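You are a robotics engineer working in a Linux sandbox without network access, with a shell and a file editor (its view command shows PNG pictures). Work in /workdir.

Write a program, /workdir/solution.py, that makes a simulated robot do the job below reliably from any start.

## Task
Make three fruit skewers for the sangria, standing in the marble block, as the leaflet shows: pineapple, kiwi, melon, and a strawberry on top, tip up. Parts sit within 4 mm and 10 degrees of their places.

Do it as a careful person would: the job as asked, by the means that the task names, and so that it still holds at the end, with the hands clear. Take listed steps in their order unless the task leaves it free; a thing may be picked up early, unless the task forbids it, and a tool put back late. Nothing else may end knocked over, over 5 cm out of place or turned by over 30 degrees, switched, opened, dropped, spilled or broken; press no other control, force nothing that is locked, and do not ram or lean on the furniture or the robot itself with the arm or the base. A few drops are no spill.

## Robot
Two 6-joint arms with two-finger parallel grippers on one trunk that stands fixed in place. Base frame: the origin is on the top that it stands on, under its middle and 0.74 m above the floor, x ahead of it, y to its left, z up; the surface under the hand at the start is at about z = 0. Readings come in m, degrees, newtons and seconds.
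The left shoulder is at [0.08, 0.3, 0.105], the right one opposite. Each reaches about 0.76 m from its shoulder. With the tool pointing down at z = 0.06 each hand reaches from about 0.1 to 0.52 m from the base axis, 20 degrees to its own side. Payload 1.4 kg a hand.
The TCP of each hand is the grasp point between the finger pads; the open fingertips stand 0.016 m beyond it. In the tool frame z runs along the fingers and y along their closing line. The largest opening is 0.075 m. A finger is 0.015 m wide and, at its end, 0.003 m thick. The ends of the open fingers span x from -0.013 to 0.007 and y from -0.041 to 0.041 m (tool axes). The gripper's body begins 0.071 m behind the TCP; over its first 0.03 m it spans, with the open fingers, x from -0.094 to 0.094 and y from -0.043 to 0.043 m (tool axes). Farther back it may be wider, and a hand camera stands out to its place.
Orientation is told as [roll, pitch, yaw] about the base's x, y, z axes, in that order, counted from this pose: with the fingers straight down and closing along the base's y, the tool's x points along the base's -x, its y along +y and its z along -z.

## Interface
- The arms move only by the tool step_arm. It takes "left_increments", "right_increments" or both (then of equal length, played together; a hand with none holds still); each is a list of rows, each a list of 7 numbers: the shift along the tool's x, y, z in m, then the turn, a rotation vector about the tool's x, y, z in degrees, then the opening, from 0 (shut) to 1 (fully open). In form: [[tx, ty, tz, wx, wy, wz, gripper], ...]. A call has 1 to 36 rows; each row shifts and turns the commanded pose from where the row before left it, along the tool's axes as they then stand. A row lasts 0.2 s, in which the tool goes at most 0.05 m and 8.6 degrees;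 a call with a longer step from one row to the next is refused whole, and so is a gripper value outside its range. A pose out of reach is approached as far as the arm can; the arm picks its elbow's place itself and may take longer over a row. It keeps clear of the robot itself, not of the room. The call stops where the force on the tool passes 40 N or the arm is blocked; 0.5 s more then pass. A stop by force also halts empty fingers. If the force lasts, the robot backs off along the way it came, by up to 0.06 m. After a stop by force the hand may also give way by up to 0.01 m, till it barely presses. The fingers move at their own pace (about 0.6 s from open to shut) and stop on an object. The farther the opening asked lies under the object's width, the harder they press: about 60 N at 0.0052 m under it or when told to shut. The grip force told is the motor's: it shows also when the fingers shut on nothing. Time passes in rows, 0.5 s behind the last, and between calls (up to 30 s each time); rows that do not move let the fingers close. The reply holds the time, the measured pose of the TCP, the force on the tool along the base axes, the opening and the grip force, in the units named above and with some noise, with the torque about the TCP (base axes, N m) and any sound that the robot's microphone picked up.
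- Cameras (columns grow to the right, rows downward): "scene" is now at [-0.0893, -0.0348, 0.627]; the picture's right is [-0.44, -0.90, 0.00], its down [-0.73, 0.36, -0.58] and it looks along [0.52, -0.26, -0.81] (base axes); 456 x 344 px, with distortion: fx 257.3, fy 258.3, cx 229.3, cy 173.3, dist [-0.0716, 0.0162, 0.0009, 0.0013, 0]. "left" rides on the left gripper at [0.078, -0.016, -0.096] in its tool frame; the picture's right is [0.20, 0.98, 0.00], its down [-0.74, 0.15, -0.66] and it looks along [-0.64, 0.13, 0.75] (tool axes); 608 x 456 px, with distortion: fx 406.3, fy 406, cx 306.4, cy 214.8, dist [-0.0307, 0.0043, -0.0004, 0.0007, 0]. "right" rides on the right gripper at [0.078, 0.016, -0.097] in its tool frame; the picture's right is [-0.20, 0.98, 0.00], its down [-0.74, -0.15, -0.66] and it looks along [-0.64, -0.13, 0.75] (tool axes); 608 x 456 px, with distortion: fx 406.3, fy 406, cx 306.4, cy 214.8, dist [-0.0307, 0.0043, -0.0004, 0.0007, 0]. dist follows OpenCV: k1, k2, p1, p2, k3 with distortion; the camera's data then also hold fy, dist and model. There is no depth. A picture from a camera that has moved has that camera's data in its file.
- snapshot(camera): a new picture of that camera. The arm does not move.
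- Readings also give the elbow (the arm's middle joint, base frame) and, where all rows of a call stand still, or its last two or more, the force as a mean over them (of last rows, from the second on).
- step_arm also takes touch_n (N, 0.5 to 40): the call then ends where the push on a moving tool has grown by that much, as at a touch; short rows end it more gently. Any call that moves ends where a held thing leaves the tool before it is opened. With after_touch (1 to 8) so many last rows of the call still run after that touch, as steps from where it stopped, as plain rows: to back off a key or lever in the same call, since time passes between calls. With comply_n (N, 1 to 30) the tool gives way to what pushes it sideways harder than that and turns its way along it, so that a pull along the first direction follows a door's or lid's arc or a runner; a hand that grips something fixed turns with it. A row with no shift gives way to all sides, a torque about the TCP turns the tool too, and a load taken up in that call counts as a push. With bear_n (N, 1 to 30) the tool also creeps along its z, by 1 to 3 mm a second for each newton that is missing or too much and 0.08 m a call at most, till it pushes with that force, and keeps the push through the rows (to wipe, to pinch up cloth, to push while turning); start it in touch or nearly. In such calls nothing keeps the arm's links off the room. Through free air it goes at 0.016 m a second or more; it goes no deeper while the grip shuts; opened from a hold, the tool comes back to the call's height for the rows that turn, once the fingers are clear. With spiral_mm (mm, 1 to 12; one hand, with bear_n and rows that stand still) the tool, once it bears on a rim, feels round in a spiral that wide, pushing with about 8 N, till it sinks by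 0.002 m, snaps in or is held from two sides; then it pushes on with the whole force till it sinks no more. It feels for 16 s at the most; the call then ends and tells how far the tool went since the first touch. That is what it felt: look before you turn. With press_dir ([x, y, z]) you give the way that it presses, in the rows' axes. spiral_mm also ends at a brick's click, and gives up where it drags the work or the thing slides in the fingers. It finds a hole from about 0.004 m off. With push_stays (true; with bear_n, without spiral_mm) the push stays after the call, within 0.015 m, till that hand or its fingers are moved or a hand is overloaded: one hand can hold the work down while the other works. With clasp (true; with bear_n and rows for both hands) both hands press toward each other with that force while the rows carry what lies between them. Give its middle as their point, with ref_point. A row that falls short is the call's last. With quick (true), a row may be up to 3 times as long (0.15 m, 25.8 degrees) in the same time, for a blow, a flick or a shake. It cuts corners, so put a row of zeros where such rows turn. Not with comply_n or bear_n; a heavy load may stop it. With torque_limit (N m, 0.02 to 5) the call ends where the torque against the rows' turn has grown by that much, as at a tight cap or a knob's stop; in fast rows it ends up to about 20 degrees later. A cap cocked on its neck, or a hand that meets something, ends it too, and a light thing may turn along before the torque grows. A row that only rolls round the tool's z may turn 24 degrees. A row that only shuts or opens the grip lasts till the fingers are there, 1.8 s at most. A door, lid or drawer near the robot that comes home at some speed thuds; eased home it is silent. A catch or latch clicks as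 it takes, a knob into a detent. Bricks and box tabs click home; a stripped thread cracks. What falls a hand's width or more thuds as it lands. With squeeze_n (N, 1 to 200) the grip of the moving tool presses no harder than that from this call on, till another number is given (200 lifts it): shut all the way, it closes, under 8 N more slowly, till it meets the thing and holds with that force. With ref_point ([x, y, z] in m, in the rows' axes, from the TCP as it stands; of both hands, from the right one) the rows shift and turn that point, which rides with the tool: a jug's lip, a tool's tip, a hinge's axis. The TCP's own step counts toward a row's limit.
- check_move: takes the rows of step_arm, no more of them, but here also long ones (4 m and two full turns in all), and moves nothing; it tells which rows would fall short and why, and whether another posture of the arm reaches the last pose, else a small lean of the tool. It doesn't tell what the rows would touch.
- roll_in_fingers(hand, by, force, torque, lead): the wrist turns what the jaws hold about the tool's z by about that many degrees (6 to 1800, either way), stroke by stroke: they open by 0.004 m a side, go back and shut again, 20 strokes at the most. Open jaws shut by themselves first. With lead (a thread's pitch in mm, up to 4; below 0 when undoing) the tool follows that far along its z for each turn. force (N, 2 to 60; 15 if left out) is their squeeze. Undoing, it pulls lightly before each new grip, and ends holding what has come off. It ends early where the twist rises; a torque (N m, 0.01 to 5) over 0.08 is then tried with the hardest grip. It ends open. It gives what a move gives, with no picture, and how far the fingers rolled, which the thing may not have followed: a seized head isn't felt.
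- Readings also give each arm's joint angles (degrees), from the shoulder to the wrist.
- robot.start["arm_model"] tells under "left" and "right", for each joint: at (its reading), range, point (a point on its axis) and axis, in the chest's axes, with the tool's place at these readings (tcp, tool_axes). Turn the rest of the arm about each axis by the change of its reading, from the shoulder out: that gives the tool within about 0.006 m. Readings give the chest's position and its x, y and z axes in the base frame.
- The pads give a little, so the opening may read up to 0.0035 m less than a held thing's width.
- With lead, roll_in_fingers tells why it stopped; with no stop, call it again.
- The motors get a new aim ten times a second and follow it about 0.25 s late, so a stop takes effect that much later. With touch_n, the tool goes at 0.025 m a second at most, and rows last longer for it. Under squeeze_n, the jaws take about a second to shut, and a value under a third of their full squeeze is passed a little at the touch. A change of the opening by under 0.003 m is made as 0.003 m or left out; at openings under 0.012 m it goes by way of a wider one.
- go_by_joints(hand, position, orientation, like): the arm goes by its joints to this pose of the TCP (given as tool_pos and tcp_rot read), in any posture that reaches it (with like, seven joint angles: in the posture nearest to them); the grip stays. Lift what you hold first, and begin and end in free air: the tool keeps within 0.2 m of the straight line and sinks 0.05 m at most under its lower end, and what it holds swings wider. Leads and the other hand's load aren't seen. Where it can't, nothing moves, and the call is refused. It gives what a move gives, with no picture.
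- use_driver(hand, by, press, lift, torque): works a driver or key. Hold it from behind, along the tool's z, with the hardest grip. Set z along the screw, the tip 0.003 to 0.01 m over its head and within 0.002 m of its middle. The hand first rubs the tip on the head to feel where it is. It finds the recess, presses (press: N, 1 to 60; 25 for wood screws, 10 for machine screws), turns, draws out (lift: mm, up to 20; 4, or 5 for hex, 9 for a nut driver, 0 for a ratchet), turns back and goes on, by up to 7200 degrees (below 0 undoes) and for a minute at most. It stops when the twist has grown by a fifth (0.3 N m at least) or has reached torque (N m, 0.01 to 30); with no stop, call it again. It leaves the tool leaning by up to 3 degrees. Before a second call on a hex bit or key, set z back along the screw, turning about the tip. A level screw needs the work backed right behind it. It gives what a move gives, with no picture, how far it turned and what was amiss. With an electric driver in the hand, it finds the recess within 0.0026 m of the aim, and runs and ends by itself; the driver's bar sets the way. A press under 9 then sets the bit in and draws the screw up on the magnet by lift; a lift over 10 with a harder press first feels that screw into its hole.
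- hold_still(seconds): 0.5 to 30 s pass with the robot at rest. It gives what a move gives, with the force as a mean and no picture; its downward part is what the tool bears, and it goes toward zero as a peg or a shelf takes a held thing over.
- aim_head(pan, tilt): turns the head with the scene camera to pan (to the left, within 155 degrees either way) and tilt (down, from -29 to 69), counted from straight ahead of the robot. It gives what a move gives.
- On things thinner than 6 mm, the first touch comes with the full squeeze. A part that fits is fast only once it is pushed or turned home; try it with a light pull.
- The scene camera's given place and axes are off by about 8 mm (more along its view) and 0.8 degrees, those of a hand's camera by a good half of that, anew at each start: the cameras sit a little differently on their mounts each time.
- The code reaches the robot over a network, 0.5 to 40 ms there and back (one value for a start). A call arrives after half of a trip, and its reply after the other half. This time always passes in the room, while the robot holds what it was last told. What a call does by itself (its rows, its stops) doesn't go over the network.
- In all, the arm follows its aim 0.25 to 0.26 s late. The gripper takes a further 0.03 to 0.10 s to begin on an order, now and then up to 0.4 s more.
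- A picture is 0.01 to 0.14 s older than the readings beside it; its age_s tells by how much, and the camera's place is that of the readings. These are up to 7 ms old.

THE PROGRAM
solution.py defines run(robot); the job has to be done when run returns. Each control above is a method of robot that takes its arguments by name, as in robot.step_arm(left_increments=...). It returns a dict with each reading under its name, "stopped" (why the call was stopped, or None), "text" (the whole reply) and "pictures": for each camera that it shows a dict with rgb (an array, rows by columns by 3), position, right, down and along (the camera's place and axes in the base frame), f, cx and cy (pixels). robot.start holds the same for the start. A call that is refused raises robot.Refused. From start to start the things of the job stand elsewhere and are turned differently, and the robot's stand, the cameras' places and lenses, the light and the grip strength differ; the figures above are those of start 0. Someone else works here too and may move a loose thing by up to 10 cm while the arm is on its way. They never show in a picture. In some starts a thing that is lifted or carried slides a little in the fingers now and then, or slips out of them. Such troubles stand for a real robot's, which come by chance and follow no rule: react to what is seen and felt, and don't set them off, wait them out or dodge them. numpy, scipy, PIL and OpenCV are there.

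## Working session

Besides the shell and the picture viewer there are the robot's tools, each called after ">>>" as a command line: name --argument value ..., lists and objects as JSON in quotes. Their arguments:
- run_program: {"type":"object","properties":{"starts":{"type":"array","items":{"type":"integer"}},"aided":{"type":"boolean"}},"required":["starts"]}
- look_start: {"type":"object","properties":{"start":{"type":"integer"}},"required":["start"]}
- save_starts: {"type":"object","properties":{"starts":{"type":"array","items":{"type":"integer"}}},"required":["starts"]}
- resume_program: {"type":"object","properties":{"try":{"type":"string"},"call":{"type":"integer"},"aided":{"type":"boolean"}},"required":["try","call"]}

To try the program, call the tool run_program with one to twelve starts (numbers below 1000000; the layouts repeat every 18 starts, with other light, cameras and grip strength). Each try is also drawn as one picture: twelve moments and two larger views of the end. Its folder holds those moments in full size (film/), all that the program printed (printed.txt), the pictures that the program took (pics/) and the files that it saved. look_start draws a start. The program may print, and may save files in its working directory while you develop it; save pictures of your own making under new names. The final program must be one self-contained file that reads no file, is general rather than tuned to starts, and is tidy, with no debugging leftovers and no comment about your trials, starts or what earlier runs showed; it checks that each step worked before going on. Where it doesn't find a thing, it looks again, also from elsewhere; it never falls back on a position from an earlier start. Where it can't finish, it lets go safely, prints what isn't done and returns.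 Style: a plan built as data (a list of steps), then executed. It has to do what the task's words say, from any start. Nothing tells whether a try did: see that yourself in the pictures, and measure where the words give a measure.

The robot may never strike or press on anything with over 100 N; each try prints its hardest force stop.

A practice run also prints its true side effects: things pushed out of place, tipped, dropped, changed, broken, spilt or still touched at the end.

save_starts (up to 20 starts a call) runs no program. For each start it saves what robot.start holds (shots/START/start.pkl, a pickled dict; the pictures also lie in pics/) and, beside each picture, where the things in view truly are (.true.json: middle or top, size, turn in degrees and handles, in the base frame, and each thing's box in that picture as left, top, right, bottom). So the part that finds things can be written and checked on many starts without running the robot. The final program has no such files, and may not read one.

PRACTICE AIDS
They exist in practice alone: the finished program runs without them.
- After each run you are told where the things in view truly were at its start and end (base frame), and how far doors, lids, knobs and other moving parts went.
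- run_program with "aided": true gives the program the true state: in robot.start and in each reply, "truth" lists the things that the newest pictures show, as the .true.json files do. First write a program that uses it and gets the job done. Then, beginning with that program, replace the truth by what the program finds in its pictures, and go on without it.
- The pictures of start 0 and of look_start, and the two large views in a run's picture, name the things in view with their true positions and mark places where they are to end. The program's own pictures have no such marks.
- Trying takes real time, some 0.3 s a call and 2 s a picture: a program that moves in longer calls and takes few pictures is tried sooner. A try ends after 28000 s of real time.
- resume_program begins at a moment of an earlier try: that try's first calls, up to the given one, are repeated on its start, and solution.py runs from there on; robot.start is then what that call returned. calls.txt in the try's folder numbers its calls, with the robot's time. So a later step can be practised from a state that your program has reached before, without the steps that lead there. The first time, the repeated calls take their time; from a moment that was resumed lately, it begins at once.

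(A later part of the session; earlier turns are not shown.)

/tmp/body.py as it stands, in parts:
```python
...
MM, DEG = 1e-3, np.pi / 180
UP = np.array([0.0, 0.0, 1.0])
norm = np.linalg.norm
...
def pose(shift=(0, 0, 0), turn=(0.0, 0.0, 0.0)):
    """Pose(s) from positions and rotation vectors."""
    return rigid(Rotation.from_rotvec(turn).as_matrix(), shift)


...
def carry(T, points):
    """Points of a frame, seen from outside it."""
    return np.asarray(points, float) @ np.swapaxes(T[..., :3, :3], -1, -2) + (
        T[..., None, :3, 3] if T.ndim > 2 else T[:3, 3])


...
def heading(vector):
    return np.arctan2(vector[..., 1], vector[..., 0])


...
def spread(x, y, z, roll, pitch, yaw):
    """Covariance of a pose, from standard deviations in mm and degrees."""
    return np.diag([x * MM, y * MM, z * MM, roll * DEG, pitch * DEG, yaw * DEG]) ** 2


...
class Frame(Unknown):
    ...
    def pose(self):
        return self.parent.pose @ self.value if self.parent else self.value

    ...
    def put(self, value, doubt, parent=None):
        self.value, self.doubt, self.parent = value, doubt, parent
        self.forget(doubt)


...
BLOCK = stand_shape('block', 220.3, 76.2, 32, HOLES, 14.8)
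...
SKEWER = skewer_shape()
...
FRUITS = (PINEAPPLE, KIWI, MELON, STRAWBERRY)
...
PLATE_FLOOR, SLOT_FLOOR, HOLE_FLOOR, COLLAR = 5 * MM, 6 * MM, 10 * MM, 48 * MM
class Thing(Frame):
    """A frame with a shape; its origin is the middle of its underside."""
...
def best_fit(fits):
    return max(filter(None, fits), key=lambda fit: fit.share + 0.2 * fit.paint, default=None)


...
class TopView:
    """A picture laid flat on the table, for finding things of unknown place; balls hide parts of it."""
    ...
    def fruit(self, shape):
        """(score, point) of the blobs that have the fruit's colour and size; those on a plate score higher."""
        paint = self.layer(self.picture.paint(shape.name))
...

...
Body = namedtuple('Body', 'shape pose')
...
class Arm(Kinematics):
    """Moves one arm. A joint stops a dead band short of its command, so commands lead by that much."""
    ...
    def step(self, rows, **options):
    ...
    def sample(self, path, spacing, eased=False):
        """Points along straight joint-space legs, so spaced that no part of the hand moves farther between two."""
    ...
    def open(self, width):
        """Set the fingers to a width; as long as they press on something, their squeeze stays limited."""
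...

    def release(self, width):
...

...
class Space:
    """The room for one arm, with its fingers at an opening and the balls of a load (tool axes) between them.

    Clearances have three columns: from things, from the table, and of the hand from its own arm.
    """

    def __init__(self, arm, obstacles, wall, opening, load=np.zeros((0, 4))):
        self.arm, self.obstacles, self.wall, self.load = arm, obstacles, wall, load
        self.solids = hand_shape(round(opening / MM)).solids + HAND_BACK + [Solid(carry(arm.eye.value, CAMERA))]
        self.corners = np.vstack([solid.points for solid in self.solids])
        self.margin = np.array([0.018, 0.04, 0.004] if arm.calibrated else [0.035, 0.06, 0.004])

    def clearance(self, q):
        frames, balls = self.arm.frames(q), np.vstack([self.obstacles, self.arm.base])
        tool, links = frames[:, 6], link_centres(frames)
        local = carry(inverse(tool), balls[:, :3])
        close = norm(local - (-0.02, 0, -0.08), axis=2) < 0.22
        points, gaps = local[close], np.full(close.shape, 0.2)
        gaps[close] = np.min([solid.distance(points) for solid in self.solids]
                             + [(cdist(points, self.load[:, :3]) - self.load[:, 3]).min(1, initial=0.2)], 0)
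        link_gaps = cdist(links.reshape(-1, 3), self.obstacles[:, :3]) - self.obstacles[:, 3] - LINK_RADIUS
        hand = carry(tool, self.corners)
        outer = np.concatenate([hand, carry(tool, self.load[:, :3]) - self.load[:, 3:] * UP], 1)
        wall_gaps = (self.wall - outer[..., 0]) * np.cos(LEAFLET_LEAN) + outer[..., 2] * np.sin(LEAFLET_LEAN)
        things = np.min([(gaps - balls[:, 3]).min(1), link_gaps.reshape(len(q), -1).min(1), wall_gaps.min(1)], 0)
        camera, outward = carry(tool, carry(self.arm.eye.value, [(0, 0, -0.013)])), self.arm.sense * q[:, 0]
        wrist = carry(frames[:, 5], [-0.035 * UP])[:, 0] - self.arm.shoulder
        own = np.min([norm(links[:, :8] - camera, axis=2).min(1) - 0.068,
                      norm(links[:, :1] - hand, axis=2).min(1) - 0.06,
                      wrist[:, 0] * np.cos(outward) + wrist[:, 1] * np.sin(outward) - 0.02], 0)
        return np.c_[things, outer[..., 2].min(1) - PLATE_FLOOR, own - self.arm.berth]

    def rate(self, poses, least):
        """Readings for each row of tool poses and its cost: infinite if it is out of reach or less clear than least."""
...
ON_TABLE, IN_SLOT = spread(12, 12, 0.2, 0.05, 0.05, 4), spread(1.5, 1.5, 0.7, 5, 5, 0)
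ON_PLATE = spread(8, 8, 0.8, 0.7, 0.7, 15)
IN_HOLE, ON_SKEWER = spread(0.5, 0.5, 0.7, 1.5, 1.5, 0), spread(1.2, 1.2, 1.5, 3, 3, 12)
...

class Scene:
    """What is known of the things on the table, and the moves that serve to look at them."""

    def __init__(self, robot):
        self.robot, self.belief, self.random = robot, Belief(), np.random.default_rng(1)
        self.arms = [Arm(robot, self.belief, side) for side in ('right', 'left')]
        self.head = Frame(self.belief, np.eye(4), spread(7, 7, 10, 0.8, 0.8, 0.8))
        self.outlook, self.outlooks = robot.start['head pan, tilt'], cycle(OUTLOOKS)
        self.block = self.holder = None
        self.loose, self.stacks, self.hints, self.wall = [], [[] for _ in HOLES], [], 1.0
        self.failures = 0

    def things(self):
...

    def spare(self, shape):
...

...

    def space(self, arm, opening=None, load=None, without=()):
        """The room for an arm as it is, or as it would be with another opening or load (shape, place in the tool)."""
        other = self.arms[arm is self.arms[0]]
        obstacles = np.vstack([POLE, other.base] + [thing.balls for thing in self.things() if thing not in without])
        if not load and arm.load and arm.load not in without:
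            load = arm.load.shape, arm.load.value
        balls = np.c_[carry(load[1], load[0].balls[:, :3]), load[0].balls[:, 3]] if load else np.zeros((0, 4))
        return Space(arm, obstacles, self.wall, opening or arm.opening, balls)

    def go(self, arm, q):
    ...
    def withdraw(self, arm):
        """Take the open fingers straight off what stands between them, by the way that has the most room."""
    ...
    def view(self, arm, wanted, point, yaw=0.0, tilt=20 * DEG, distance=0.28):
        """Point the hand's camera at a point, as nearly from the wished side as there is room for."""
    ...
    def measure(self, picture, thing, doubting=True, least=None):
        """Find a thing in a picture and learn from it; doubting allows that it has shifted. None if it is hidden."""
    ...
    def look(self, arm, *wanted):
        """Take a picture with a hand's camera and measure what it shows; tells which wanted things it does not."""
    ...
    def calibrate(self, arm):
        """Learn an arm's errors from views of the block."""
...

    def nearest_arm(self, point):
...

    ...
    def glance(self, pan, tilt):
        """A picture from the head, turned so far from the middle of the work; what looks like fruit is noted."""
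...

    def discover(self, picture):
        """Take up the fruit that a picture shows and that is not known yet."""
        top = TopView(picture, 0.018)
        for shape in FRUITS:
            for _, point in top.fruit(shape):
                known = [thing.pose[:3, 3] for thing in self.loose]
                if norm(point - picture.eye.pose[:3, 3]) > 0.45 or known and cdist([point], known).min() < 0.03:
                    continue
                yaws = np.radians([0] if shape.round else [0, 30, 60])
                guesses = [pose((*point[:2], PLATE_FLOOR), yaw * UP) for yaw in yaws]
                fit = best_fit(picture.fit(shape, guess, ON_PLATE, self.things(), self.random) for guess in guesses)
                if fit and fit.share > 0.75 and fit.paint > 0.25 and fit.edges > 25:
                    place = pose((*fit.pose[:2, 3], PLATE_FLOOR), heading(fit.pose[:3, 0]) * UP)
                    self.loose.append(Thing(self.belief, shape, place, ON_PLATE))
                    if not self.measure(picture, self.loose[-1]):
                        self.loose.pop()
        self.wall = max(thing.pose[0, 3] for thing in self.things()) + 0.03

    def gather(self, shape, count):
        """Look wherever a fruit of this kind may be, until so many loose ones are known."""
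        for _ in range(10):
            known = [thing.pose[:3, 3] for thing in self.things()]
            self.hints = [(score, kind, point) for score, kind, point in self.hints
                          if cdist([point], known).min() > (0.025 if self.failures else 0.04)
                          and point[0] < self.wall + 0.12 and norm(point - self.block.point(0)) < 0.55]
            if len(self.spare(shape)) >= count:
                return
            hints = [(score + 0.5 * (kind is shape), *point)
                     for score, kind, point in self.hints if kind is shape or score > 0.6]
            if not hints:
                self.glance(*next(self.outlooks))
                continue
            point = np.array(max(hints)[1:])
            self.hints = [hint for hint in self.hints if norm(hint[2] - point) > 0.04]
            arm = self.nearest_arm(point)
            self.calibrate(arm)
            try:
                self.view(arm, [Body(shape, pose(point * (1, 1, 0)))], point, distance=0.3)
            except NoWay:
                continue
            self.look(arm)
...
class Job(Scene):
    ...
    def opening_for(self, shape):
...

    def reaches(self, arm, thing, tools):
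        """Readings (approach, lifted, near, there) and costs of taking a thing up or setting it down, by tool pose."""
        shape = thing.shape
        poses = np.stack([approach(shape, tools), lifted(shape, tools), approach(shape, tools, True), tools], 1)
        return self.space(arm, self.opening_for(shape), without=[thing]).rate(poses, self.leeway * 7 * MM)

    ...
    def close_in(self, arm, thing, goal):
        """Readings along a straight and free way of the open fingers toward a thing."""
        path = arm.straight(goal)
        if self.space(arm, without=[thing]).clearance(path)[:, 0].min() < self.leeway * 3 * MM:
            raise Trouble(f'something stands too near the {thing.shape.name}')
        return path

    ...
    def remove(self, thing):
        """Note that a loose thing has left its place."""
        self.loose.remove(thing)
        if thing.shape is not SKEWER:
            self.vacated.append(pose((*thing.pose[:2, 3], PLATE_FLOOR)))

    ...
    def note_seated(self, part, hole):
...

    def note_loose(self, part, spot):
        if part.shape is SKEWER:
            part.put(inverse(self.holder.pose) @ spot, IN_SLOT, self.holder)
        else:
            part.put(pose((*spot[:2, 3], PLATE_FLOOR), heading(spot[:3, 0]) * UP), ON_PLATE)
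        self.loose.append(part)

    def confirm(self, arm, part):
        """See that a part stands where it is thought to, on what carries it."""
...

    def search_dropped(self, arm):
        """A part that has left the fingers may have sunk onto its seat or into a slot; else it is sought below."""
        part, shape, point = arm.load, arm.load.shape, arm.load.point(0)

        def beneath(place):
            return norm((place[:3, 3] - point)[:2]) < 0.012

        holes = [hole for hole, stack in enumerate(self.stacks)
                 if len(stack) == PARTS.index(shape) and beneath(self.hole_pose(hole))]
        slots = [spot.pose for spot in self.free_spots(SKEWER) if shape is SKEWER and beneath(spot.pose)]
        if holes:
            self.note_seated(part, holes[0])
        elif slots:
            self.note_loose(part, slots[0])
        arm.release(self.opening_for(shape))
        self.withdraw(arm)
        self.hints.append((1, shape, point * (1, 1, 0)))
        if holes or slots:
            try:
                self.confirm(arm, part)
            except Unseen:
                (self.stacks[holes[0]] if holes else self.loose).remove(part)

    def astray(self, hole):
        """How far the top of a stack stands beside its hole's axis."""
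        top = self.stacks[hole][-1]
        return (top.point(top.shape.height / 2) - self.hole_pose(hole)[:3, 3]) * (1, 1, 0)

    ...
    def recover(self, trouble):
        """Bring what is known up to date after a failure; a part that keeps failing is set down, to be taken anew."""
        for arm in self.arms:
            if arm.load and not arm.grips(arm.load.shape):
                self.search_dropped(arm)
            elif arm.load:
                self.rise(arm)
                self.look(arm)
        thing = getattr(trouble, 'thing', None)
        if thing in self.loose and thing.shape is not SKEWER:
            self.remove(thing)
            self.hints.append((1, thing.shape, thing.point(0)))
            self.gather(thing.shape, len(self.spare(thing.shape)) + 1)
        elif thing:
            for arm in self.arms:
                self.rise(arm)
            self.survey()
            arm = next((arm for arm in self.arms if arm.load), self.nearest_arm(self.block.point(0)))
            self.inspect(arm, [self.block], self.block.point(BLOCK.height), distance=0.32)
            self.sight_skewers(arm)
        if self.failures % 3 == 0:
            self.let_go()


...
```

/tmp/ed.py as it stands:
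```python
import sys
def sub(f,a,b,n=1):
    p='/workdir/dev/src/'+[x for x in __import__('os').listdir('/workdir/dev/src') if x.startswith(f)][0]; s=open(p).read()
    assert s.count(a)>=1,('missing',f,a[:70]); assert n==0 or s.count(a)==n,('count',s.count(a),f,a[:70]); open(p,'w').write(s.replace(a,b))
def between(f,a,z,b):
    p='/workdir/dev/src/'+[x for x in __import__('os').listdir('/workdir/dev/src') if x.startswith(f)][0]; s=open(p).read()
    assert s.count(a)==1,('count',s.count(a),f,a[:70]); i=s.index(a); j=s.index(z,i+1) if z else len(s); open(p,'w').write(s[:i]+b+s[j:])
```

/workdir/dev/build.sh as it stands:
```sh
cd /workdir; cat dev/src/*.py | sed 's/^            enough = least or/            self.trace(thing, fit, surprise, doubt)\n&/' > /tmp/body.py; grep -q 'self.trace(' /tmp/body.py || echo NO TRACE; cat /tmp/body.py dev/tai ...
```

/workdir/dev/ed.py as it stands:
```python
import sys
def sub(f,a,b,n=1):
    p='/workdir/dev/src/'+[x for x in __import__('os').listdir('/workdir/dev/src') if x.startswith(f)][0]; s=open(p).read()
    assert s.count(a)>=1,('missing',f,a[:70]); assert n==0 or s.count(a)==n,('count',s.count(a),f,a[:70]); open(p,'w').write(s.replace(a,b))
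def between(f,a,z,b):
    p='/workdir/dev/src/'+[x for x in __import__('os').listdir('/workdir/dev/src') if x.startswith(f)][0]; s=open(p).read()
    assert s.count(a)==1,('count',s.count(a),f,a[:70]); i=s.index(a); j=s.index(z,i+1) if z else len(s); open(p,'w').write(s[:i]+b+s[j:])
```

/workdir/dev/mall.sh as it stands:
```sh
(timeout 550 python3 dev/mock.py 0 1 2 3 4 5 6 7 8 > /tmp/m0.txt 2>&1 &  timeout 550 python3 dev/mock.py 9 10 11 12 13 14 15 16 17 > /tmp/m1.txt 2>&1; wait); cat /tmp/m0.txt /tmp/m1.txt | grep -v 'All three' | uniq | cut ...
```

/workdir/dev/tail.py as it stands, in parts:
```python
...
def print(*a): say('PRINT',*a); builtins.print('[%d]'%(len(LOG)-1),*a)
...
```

```bash
cd /workdir && cp -r dev/src dev/src_v6 && python3 - <<'E'
exec(open('/workdir/dev/ed.py').read())
# space: a floor
sub('50','''    Clearances have three columns: from things, from the table, and of the hand from its own arm.
    """

    def __init__(self, arm, obstacles, wall, opening, load=np.zeros((0, 4))):
        self.arm, self.obstacles, self.wall, self.load = arm, obstacles, wall, load
''','''    Clearances have three columns: from things, from the floor (a height), and of the hand from its own arm.
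    """

    def __init__(self, arm, obstacles, wall, floor, opening, load):
        self.arm, self.wall, self.floor, self.load = arm, wall, floor, load
        self.obstacles = obstacles[obstacles[:, 2] + obstacles[:, 3] > floor + 6 * MM]
''')
sub('50','outer[..., 2].min(1) - PLATE_FLOOR','outer[..., 2].min(1) - self.floor')
sub('60','def space(self, arm, opening=None, load=None, without=()):','def space(self, arm, opening=None, without=(), floor=PLATE_FLOOR):')
sub('60','''"""The room for an arm as it is, or as it would be with another opening or load (shape, place in the tool)."""''','''"""The room for an arm as it is, or as it would be with another opening, without some things, over a floor."""''')
sub('60','''        if not load and arm.load and arm.load not in without:
            load = arm.load.shape, arm.load.value
        balls = np.c_[carry(load[1], load[0].balls[:, :3]), load[0].balls[:, 3]] if load else np.zeros((0, 4))
        return Space(arm, obstacles, self.wall, opening or arm.opening, balls)
''','''        load = np.zeros((0, 4))
        if arm.load and arm.load not in without:
            load = np.c_[carry(arm.load.value, arm.load.shape.balls[:, :3]), arm.load.shape.balls[:, 3]]
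        return Space(arm, obstacles, self.wall, floor, opening or arm.opening, load)
''')
sub('60','ON_PLATE = spread(8, 8, 0.8, 0.7, 0.7, 15)','ON_PLATE, FALLEN = spread(8, 8, 0.8, 0.7, 0.7, 15), spread(8, 8, 3, 5, 5, 15)')
sub('60','        self.failures = 0\n','        self.fallen, self.failures = [], 0\n')
between('60','    def discover(self, picture):',None,'''    def discover(self, picture):
        """Take up the fruit that a picture shows and that is not known yet; one that fell may stand anywhere."""
        top, eye = TopView(picture, 0.018), picture.eye.pose[:3, 3]
        for shape in FRUITS:
            fell = shape.name in self.fallen
            floors, doubt = ([2 * MM, 30 * MM], FALLEN) if fell else ([PLATE_FLOOR], ON_PLATE)
            for _, point in top.fruit(shape):
                known = [thing.pose[:3, 3] for thing in self.loose]
                if norm(point - eye) > 0.45 or known and cdist([point], known).min() < 0.028:
                    continue
                sight = (point - eye) / (point - eye)[2]
                guesses = [pose((*(point + sight * (floor - PLATE_FLOOR))[:2], floor), yaw * DEG * UP)
                           for floor in floors for yaw in ([0] if shape.round else [0, 30, 60])]
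                fit = best_fit(picture.fit(shape, guess, doubt, self.things(), self.random) for guess in guesses)
                if fit and fit.share > 0.75 and fit.paint > 0.25 and fit.edges > 25:
                    self.loose.append(Thing(self.belief, shape, fit.pose if fell else on_plate(fit.pose), doubt))
                    if not self.measure(picture, self.loose[-1]):
                        self.loose.pop()
        self.wall = max(thing.pose[0, 3] for thing in self.things()) + 0.03

    def explore(self, shape, point):
        """Look for fruit round a point with the camera of the nearest hand."""
        self.hints = [hint for hint in self.hints if norm(hint[2] - point) > 0.04]
        arm = self.nearest_arm(point)
        self.calibrate(arm)
        with suppress(NoWay):
            self.view(arm, [Body(shape, pose(point * (1, 1, 0)))], point, distance=0.3)
            self.look(arm)
            self.discover(self.picture)

    def gather(self, shape, count):
        """Look wherever a fruit of this kind may be, until so many loose ones are known."""
        for _ in range(10):
            known = [thing.pose[:3, 3] for thing in self.things()]
            self.hints = [(score, kind, point) for score, kind, point in self.hints
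                          if cdist([point], known).min() > (0.025 if self.failures else 0.04)
                          and point[0] < self.wall + 0.12 and norm(point - self.block.point(0)) < 0.55]
            if len(self.spare(shape)) >= count:
                return
            hints = [(score + 0.5 * (kind is shape), *point)
                     for score, kind, point in self.hints if kind is shape or score > 0.6]
            if hints:
                self.explore(shape, np.array(max(hints)[1:]))
            else:
                self.glance(*next(self.outlooks))

    def seek(self, fruit):
        """Find a fruit again that has left the place where it was known."""
        count = len(self.spare(fruit.shape)) + 1
        self.explore(fruit.shape, on_plate(fruit.pose)[:3, 3])
        self.gather(fruit.shape, count)


''')
sub('60','''class Scene:''','''def on_plate(place):
    """The pose of a fruit that stands level on a plate, beneath a place."""
    return pose((*place[:2, 3], PLATE_FLOOR), heading(place[:3, 0]) * UP)


class Scene:''')
sub('70','''    def reaches(self, arm, thing, tools):''','''    def room_round(self, arm, thing):
        """The room for the open fingers round a thing, over whatever that stands on."""
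        floor = PLATE_FLOOR if thing is arm.load else np.clip(thing.pose[2, 3], 0, BLOCK.height)
        return self.space(arm, self.opening_for(thing.shape), [thing], floor)

    def reaches(self, arm, thing, tools):''')
sub('70','return self.space(arm, self.opening_for(shape), without=[thing]).rate(poses, self.leeway * 7 * MM)','return self.room_round(arm, thing).rate(poses, self.leeway * 7 * MM)')
sub('70','if self.space(arm, without=[thing]).clearance(path)','if self.room_round(arm, thing).clearance(path)')
sub('70','self.vacated.append(pose((*thing.pose[:2, 3], PLATE_FLOOR)))','self.vacated.append(on_plate(thing.pose))')
sub('70','part.put(pose((*spot[:2, 3], PLATE_FLOOR), heading(spot[:3, 0]) * UP), ON_PLATE)','part.put(on_plate(spot), ON_PLATE)')
between('70','        if holes:\n            self.note_seated(part, holes[0])','    def astray','''        if holes:
            self.note_seated(part, holes[0])
        elif slots:
            self.note_loose(part, slots[0])
        else:
            part.put(part.pose, FALLEN)
        arm.release(self.opening_for(shape))
        self.withdraw(arm)
        if holes or slots:
            with suppress(Unseen):
                return self.confirm(arm, part)
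            (self.stacks[holes[0]] if holes else self.loose).remove(part)
        if shape is not SKEWER:
            self.fallen.append(shape.name)
            self.seek(part)

''')
sub('70','''            self.hints.append((1, thing.shape, thing.point(0)))
            self.gather(thing.shape, len(self.spare(thing.shape)) + 1)
''','''            self.seek(thing)
''')
E
grep -n "space(" dev/src/*.py | cut -c1-170; awk 'length>120' dev/src/*.py
cat > dev/inject3.py <<'E'

# practice only: let fruit go somewhere on its way
COUNT={}; PEND=[None]; G=[]
_hold=Arm.hold
def hold(self,thing,grasp):
    _hold(self,thing,grasp); n=COUNT[thing.shape.name]=COUNT.get(thing.shape.name,0)+1
    if not G: G.append(np.random.default_rng(int(abs(JOB[0].block.pose[0,3])*1e6)))
    PEND[0]=thing.shape is not SKEWER and n in (1,3)
Arm.hold=hold
_f2=Arm.follow
def follow2(self,legs,stride=0.033):
    if self.load and PEND[0] and stride==0.033:
        PEND[0]=None
        path=self.sample([self.q]+[l[-1] for l in legs],0.033,True)[0]; k=max(2,int(G[0].uniform(0.3,0.95)*len(path))); _f2(self,[list(path[1:k])])
        print('(test: letting go of the %s at %s)'%(self.load.shape.name,(self.load.pose[:3,3]/MM).round()))
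        self.robot.step_arm(**{self.side+'_increments':[[0,0,0,0,0,0,(self.opening+0.012)/0.075]]*3})
        self.step(np.zeros((3,6))); self.step(np.zeros((3,6)))
    _f2(self,legs,stride)
Arm.follow=follow2
E
bash dev/mall.sh | cut -c1-140; bash dev/build.sh dev/inject3.py
```

```text
dev/src/20_shapes.py:55:    drawn = [box(np.linspace(*xs, 23), np.linspace(*ys, 8), [height])]
dev/src/20_shapes.py:57:    grid = box(np.linspace(10 - length / 2, length / 2 - 10, 11),
dev/src/20_shapes.py:58:               np.linspace(10 - width / 2, width / 2 - 10, round(width / 19)), [height - 14])
dev/src/40_arm.py:48:    joints, share = frames[..., :3, 3], np.linspace(0, 1, 8)[:, None]
dev/src/40_arm.py:225:        fine = np.vstack([np.linspace(a, b, 2 + int(abs(b - a).max() / 0.1))[1:] for a, b in zip(path, path[1:])])
dev/src/40_arm.py:232:        share = np.linspace(0, 1, 2 + int(ends[-1] / spacing * (1.35 if eased else 1)))
dev/src/40_arm.py:267:        share = np.linspace(0, 1, count)[1:, None]
dev/src/60_scene.py:38:    def space(self, arm, opening=None, without=(), floor=PLATE_FLOOR):
dev/src/60_scene.py:51:        arm.follow([[corner] for corner in self.space(arm).route(q, self.random)])
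dev/src/60_scene.py:91:            self.advance(arm, self.space(arm), pose(np.outer(np.linspace(0.01, lacking, 12), UP)) @ arm.pose, -1, 0.02)
dev/src/60_scene.py:98:        space = self.space(arm)
dev/src/60_scene.py:106:        space, lens = self.space(arm), arm.eye.value[:3, 3]
dev/src/60_scene.py:108:            strays = self.random.normal(size=(count, 5)) * np.linspace(0.1, boldness, count)[:, None]
dev/src/70_job.py:71:        return self.space(arm, self.opening_for(thing.shape), [thing], floor)
dev/src/70_job.py:100:        space = self.space(arm, shape.width + LETTING_GO, without=[arm.load])
dev/src/70_job.py:263:        way_down = [tool_at(height) for height in np.linspace(rim + offset()[2], place + MM, 16)[1:]]
dev/src/70_job.py:264:        self.advance(arm, self.space(arm, shape.width + LETTING_GO, without=[part]), way_down, 6 * MM, 0.008)
0 calls 292 pics 106 rows 1907 47s Rsk13 Rsk18 Rsk13 Rpi24 Rpi24 Rpi30 Rki24 Rki30 Rki24 Rme24 Rme24 Rme30 Rst24 Rst24 Rst24
1 calls 295 pics 106 rows 2174 40s Rsk13 Rsk18 Rsk18 Rpi18 Rpi24 Rpi30 Rki24 Rki24 Rki30 Rme24 Rme24 Rme30 Rst24 Rst24 Rst30
2 calls 292 pics 106 rows 2075 45s Rsk13 Rsk18 Rsk13 Rpi12 Rpi24 Rpi30 Rki24 Rki24 Rki30 Rme24 Rme24 Rme30 Rst30 Rst24 Rst30
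3 calls 311 pics 112 rows 2381 59s Lsk23 Rsk18 Rsk13 Rpi24 Rpi30 Rpi42 Rki24 Rki24 Lki30 Lme24 Lme24 Rme24 Rst30 Rst24 Rst30
4 calls 293 pics 106 rows 2215 45s Rsk13 Rsk18 Rsk18 Rpi18 Rpi30 Rpi30 Rki24 Rki24 Rki30 Rme24 Rme24 Rme30 Rst24 Rst24 Rst30
5 calls 292 pics 106 rows 1979 52s Rsk13 Rsk13 Rsk13 Rpi24 Rpi30 Rpi30 Rki24 Rki30 Rki24 Rme24 Rme24 Rme24 Rst30 Rst24 Rst24
6 calls 296 pics 106 rows 2233 51s Rsk13 Rsk18 Rsk18 Rpi24 Rpi24 Rpi30 Rki24 Rki24 Rki30 Rme24 Rme30 Rme30 Rst24 Rst24 Rst30
7 calls 292 pics 106 rows 2030 49s Rsk13 Rsk18 Rsk18 Rpi24 Rpi30 Rpi30 Rki24 Rki30 Rki30 Rme24 Rme24 Rme30 Rst30 Rst24 Rst30
8 calls 292 pics 106 rows 2041 49s Rsk13 Rsk13 Rsk13 Rpi24 Rpi24 Rpi30 Rki24 Rki24 Rki30 Rme24 Rme30 Rme30 Rst24 Rst24 Rst30
9 calls 349 pics 115 rows 2797 57s Rsk23 Rsk23 Lsk23 Lpi36 Rpi30 Lpi18 Lki30 Rki24 Rki24 Lme30 Lme24 Rme-12 Rme24 Rst24 Lst24 Rst24
10 calls 291 pics 106 rows 2014 41s Rsk13 Rsk18 Rsk13 Rpi18 Rpi30 Rpi30 Rki24 Rki24 Rki30 Rme24 Rme24 Rme30 Rst30 Rst30 Rst30
11 calls 291 pics 106 rows 2053 46s Rsk13 Rsk23 Rsk13 Rpi24 Rpi24 Rpi30 Rki24 Rki24 Rki30 Rme24 Rme24 Rme30 Rst24 Rst24 Rst30
12 calls 306 pics 112 rows 2205 56s Rsk13 Rsk13 Rsk13 Rpi24 Rpi24 Rpi12 Rki24 Rki24 Lki24 Lme24 Lme24 Rme24 Rst24 Rst24 Rst30
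13 calls 293 pics 106 rows 2074 45s Rsk13 Rsk13 Rsk13 Rpi24 Rpi24 Rpi30 Rki24 Rki30 Rki30 Rme24 Rme24 Rme30 Rst24 Rst24 Rst30
14 calls 293 pics 106 rows 2047 53s Lsk18 Lsk18 Lsk18 Lpi18 Lpi18 Lpi30 Lki24 Lki30 Lki30 Lme24 Lme30 Lme24 Lst24 Lst36 Lst42
15 calls 295 pics 106 rows 2156 47s Rsk13 Rsk23 Rsk18 Rpi18 Rpi24 Rpi30 Rki24 Rki24 Rki30 Rme24 Rme24 Rme30 Rst24 Rst24 Rst30
16 calls 294 pics 106 rows 2203 50s Rsk13 Rsk18 Rsk18 Rpi24 Rpi24 Rpi30 Rki24 Rki24 Rki30 Rme24 Rme24 Rme30 Rst24 Rst24 Rst30
17 calls 292 pics 106 rows 2132 45s Rsk13 Rsk18 Rsk13 Rpi24 Rpi24 Rpi30 Rki24 Rki24 Rki30 Rme24 Rme24 Rme30 Rst30 Rst24 Rst30
```

```bash
cd /workdir && ls dev dev/src && cat dev/inject3.py && wc -l dev/src/*.py solution.py
```

```text
dev:
bands.py
base.py
blockfits.pkl
build.sh
cam.py
col.py
col2.py
disc.py
droptest.py
e1.py
e2.py
e3.py
e4.py
e5.py
e6.py
ed.py
final_v5.py
fingers.pkl
held.py
held2.py
held3.py
held4.py
held5.py
hint.py
inject.py
inject2.py
inject3.py
kin.py
lag.py
leans.py
lib.py
m1.py
m2.py
m3.py
m6.py
m9.py
m9b.py
m9c.py
mall.sh
mock.py
mrand.py
mrand.sh
pics.py
q1.py
q2.py
q3.py
resp.pkl
s1.py
s2.py
s3.py
s4.py
s5.py
shapefit.py
sheet.py
src
src_v1
src_v2
src_v3
src_v4
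src_v5
src_v6
stat.py
t1.py
t10.py
t11.py
t12.py
t2.py
t3.py
t4.py
t5.py
t6.py
t7.py
t8.py
t9.py
tail.py
tail0.py
u1.py
u2.py
u3.py
u4.py
u5.py
u6.py
u7.py
w1.py
w2.py
w3.py
w4.py
w5.py
w6.py
w7.py
w8.py
w9.py
x_base.py
x_grip.py
x_self.py

dev/src:
00_head.py
10_belief.py
20_shapes.py
30_vision.py
35_topview.py
40_arm.py
50_space.py
60_scene.py
70_job.py

# practice only: let fruit go somewhere on its way
COUNT={}; PEND=[None]; G=[]
_hold=Arm.hold
def hold(self,thing,grasp):
    _hold(self,thing,grasp); n=COUNT[thing.shape.name]=COUNT.get(thing.shape.name,0)+1
    if not G: G.append(np.random.default_rng(int(abs(JOB[0].block.pose[0,3])*1e6)))
    PEND[0]=thing.shape is not SKEWER and n in (1,3)
Arm.hold=hold
_f2=Arm.follow
def follow2(self,legs,stride=0.033):
    if self.load and PEND[0] and stride==0.033:
        PEND[0]=None
        path=self.sample([self.q]+[l[-1] for l in legs],0.033,True)[0]; k=max(2,int(G[0].uniform(0.3,0.95)*len(path))); _f2(self,[list(path[1:k])])
        print('(test: letting go of the %s at %s)'%(self.load.shape.name,(self.load.pose[:3,3]/MM).round()))
        self.robot.step_arm(**{self.side+'_increments':[[0,0,0,0,0,0,(self.opening+0.012)/0.075]]*3})
        self.step(np.zeros((3,6))); self.step(np.zeros((3,6)))
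    _f2(self,legs,stride)
Arm.follow=follow2
   117 dev/src/00_head.py
    76 dev/src/10_belief.py
   124 dev/src/20_shapes.py
   212 dev/src/30_vision.py
    52 dev/src/35_topview.py
   338 dev/src/40_arm.py
    94 dev/src/50_space.py
   343 dev/src/60_scene.py
   466 dev/src/70_job.py
  1903 solution.py
  3725 total
```

```bash
cd /workdir && diff -ru dev/src_v6 dev/src | head -400
```

```text
diff -ru dev/src_v6/50_space.py dev/src/50_space.py
--- dev/src_v6/50_space.py	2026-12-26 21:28:36.789644826 +0000
+++ dev/src/50_space.py	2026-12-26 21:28:36.839237886 +0000
@@ -12,11 +12,12 @@
 class Space:
     """The room for one arm, with its fingers at an opening and the balls of a load (tool axes) between them.
 
-    Clearances have three columns: from things, from the table, and of the hand from its own arm.
+    Clearances have three columns: from things, from the floor (a height), and of the hand from its own arm.
     """
 
-    def __init__(self, arm, obstacles, wall, opening, load=np.zeros((0, 4))):
-        self.arm, self.obstacles, self.wall, self.load = arm, obstacles, wall, load
+    def __init__(self, arm, obstacles, wall, floor, opening, load):
+        self.arm, self.wall, self.floor, self.load = arm, wall, floor, load
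+        self.obstacles = obstacles[obstacles[:, 2] + obstacles[:, 3] > floor + 6 * MM]
         self.solids = hand_shape(round(opening / MM)).solids + HAND_BACK + [Solid(carry(arm.eye.value, CAMERA))]
         self.corners = np.vstack([solid.points for solid in self.solids])
         self.margin = np.array([0.018, 0.04, 0.004] if arm.calibrated else [0.035, 0.06, 0.004])
@@ -39,7 +40,7 @@
         own = np.min([norm(links[:, :8] - camera, axis=2).min(1) - 0.068,
                       norm(links[:, :1] - hand, axis=2).min(1) - 0.06,
                       wrist[:, 0] * np.cos(outward) + wrist[:, 1] * np.sin(outward) - 0.02], 0)
-        return np.c_[things, outer[..., 2].min(1) - PLATE_FLOOR, own - self.arm.berth]
+        return np.c_[things, outer[..., 2].min(1) - self.floor, own - self.arm.berth]
 
     def rate(self, poses, least):
         """Readings for each row of tool poses and its cost: infinite if it is out of reach or less clear than least."""
diff -ru dev/src_v6/60_scene.py dev/src/60_scene.py
--- dev/src_v6/60_scene.py	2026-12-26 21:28:36.790124653 +0000
+++ dev/src/60_scene.py	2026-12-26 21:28:36.845849950 +0000
@@ -3,13 +3,18 @@
 # ---------------------------------------------------------------- the scene
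 
 ON_TABLE, IN_SLOT = spread(12, 12, 0.2, 0.05, 0.05, 4), spread(1.5, 1.5, 0.7, 5, 5, 0)
-ON_PLATE = spread(8, 8, 0.8, 0.7, 0.7, 15)
+ON_PLATE, FALLEN = spread(8, 8, 0.8, 0.7, 0.7, 15), spread(8, 8, 3, 5, 5, 15)
 IN_HOLE, ON_SKEWER = spread(0.5, 0.5, 0.7, 1.5, 1.5, 0), spread(1.2, 1.2, 1.5, 3, 3, 12)
 LEAST_SHARE = {'hand': 0.6, 'block': 0.7, 'holder': 0.75, 'skewer': 0.55}
 OUTLOOKS = [(0, 0), (30, 0), (-30, 0), (0, 12), (60, 0), (-55, 8)]
 CALIBRATION_VIEWS = [(0, 10, 0.32), (45, 20, 0.3), (80, 0, 0.28), (0, 35, 0.27), (-45, 25, 0.3), (-80, 5, 0.28)]
 
 
+def on_plate(place):
+    """The pose of a fruit that stands level on a plate, beneath a place."""
+    return pose((*place[:2, 3], PLATE_FLOOR), heading(place[:3, 0]) * UP)
+
+
 class Scene:
     """What is known of the things on the table, and the moves that serve to look at them."""
 
@@ -20,7 +25,7 @@
         self.outlook, self.outlooks = robot.start['head pan, tilt'], cycle(OUTLOOKS)
         self.block = self.holder = None
         self.loose, self.stacks, self.hints, self.wall = [], [[] for _ in HOLES], [], 1.0
-        self.failures = 0
+        self.fallen, self.failures = [], 0
 
     def things(self):
         return [thing for thing in [self.block, self.holder, *self.loose, *sum(self.stacks, [])] if thing]
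@@ -30,14 +35,14 @@
 
     # ---- moving
 
-    def space(self, arm, opening=None, load=None, without=()):
-        """The room for an arm as it is, or as it would be with another opening or load (shape, place in the tool)."""
+    def space(self, arm, opening=None, without=(), floor=PLATE_FLOOR):
+        """The room for an arm as it is, or as it would be with another opening, without some things, over a floor."""
         other = self.arms[arm is self.arms[0]]
         obstacles = np.vstack([POLE, other.base] + [thing.balls for thing in self.things() if thing not in without])
-        if not load and arm.load and arm.load not in without:
-            load = arm.load.shape, arm.load.value
-        balls = np.c_[carry(load[1], load[0].balls[:, :3]), load[0].balls[:, 3]] if load else np.zeros((0, 4))
-        return Space(arm, obstacles, self.wall, opening or arm.opening, balls)
+        load = np.zeros((0, 4))
+        if arm.load and arm.load not in without:
+            load = np.c_[carry(arm.load.value, arm.load.shape.balls[:, :3]), arm.load.shape.balls[:, 3]]
+        return Space(arm, obstacles, self.wall, floor, opening or arm.opening, load)
 
     def go(self, arm, q):
         """Take a free way to the readings q; the other arm gets out of the way first."""
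@@ -284,23 +289,35 @@
             self.inspect(arm, [self.holder, *skewers], self.holder.point(0.06), yaw * DEG, distance=0.32)
 
     def discover(self, picture):
-        """Take up the fruit that a picture shows and that is not known yet."""
-        top = TopView(picture, 0.018)
+        """Take up the fruit that a picture shows and that is not known yet; one that fell may stand anywhere."""
+        top, eye = TopView(picture, 0.018), picture.eye.pose[:3, 3]
         for shape in FRUITS:
+            fell = shape.name in self.fallen
+            floors, doubt = ([2 * MM, 30 * MM], FALLEN) if fell else ([PLATE_FLOOR], ON_PLATE)
             for _, point in top.fruit(shape):
                 known = [thing.pose[:3, 3] for thing in self.loose]
-                if norm(point - picture.eye.pose[:3, 3]) > 0.45 or known and cdist([point], known).min() < 0.03:
+                if norm(point - eye) > 0.45 or known and cdist([point], known).min() < 0.028:
                     continue
-                yaws = np.radians([0] if shape.round else [0, 30, 60])
-                guesses = [pose((*point[:2], PLATE_FLOOR), yaw * UP) for yaw in yaws]
-                fit = best_fit(picture.fit(shape, guess, ON_PLATE, self.things(), self.random) for guess in guesses)
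+                sight = (point - eye) / (point - eye)[2]
+                guesses = [pose((*(point + sight * (floor - PLATE_FLOOR))[:2], floor), yaw * DEG * UP)
+                           for floor in floors for yaw in ([0] if shape.round else [0, 30, 60])]
+                fit = best_fit(picture.fit(shape, guess, doubt, self.things(), self.random) for guess in guesses)
                 if fit and fit.share > 0.75 and fit.paint > 0.25 and fit.edges > 25:
-                    place = pose((*fit.pose[:2, 3], PLATE_FLOOR), heading(fit.pose[:3, 0]) * UP)
-                    self.loose.append(Thing(self.belief, shape, place, ON_PLATE))
+                    self.loose.append(Thing(self.belief, shape, fit.pose if fell else on_plate(fit.pose), doubt))
                     if not self.measure(picture, self.loose[-1]):
                         self.loose.pop()
         self.wall = max(thing.pose[0, 3] for thing in self.things()) + 0.03
 
+    def explore(self, shape, point):
+        """Look for fruit round a point with the camera of the nearest hand."""
+        self.hints = [hint for hint in self.hints if norm(hint[2] - point) > 0.04]
+        arm = self.nearest_arm(point)
+        self.calibrate(arm)
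+        with suppress(NoWay):
+            self.view(arm, [Body(shape, pose(point * (1, 1, 0)))], point, distance=0.3)
+            self.look(arm)
+            self.discover(self.picture)
+
     def gather(self, shape, count):
         """Look wherever a fruit of this kind may be, until so many loose ones are known."""
         for _ in range(10):
@@ -312,16 +329,15 @@
                 return
             hints = [(score + 0.5 * (kind is shape), *point)
                      for score, kind, point in self.hints if kind is shape or score > 0.6]
-            if not hints:
+            if hints:
+                self.explore(shape, np.array(max(hints)[1:]))
+            else:
                 self.glance(*next(self.outlooks))
-                continue
-            point = np.array(max(hints)[1:])
-            self.hints = [hint for hint in self.hints if norm(hint[2] - point) > 0.04]
-            arm = self.nearest_arm(point)
-            self.calibrate(arm)
-            try:
-                self.view(arm, [Body(shape, pose(point * (1, 1, 0)))], point, distance=0.3)
-            except NoWay:
-                continue
-            self.look(arm)
-            self.discover(self.picture)
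+
+    def seek(self, fruit):
+        """Find a fruit again that has left the place where it was known."""
+        count = len(self.spare(fruit.shape)) + 1
+        self.explore(fruit.shape, on_plate(fruit.pose)[:3, 3])
+        self.gather(fruit.shape, count)
+
+
diff -ru dev/src_v6/70_job.py dev/src/70_job.py
--- dev/src_v6/70_job.py	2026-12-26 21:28:36.789053340 +0000
+++ dev/src/70_job.py	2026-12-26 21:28:36.851084109 +0000
@@ -65,11 +65,16 @@
     def opening_for(self, shape):
         return shape.width + self.leeway * (0.03 if shape is SKEWER else 0.022)
 
+    def room_round(self, arm, thing):
+        """The room for the open fingers round a thing, over whatever that stands on."""
+        floor = PLATE_FLOOR if thing is arm.load else np.clip(thing.pose[2, 3], 0, BLOCK.height)
+        return self.space(arm, self.opening_for(thing.shape), [thing], floor)
+
     def reaches(self, arm, thing, tools):
         """Readings (approach, lifted, near, there) and costs of taking a thing up or setting it down, by tool pose."""
         shape = thing.shape
         poses = np.stack([approach(shape, tools), lifted(shape, tools), approach(shape, tools, True), tools], 1)
-        return self.space(arm, self.opening_for(shape), without=[thing]).rate(poses, self.leeway * 7 * MM)
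+        return self.room_round(arm, thing).rate(poses, self.leeway * 7 * MM)
 
     def pickups(self, arm, thing, tilts):
         """Yaws, and the readings and costs (tilts by yaws) of taking a thing up."""
@@ -161,7 +166,7 @@
     def close_in(self, arm, thing, goal):
         """Readings along a straight and free way of the open fingers toward a thing."""
         path = arm.straight(goal)
-        if self.space(arm, without=[thing]).clearance(path)[:, 0].min() < self.leeway * 3 * MM:
+        if self.room_round(arm, thing).clearance(path)[:, 0].min() < self.leeway * 3 * MM:
             raise Trouble(f'something stands too near the {thing.shape.name}')
         return path
 
@@ -196,7 +201,7 @@
         """Note that a loose thing has left its place."""
         self.loose.remove(thing)
         if thing.shape is not SKEWER:
-            self.vacated.append(pose((*thing.pose[:2, 3], PLATE_FLOOR)))
+            self.vacated.append(on_plate(thing.pose))
 
     def set_down(self, arm, spots):
         """Stand the part in the hand on the handiest of the spots, and let go."""
@@ -273,7 +278,7 @@
         if part.shape is SKEWER:
             part.put(inverse(self.holder.pose) @ spot, IN_SLOT, self.holder)
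         else:
-            part.put(pose((*spot[:2, 3], PLATE_FLOOR), heading(spot[:3, 0]) * UP), ON_PLATE)
+            part.put(on_plate(spot), ON_PLATE)
         self.loose.append(part)
 
     def confirm(self, arm, part):
@@ -295,14 +300,17 @@
             self.note_seated(part, holes[0])
         elif slots:
             self.note_loose(part, slots[0])
+        else:
+            part.put(part.pose, FALLEN)
         arm.release(self.opening_for(shape))
         self.withdraw(arm)
-        self.hints.append((1, shape, point * (1, 1, 0)))
         if holes or slots:
-            try:
-                self.confirm(arm, part)
-            except Unseen:
-                (self.stacks[holes[0]] if holes else self.loose).remove(part)
+            with suppress(Unseen):
+                return self.confirm(arm, part)
+            (self.stacks[holes[0]] if holes else self.loose).remove(part)
+        if shape is not SKEWER:
+            self.fallen.append(shape.name)
+            self.seek(part)
 
     def astray(self, hole):
         """How far the top of a stack stands beside its hole's axis."""
@@ -411,8 +419,7 @@
         thing = getattr(trouble, 'thing', None)
         if thing in self.loose and thing.shape is not SKEWER:
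             self.remove(thing)
-            self.hints.append((1, thing.shape, thing.point(0)))
-            self.gather(thing.shape, len(self.spare(thing.shape)) + 1)
+            self.seek(thing)
         elif thing:
             for arm in self.arms:
                 self.rise(arm)
```

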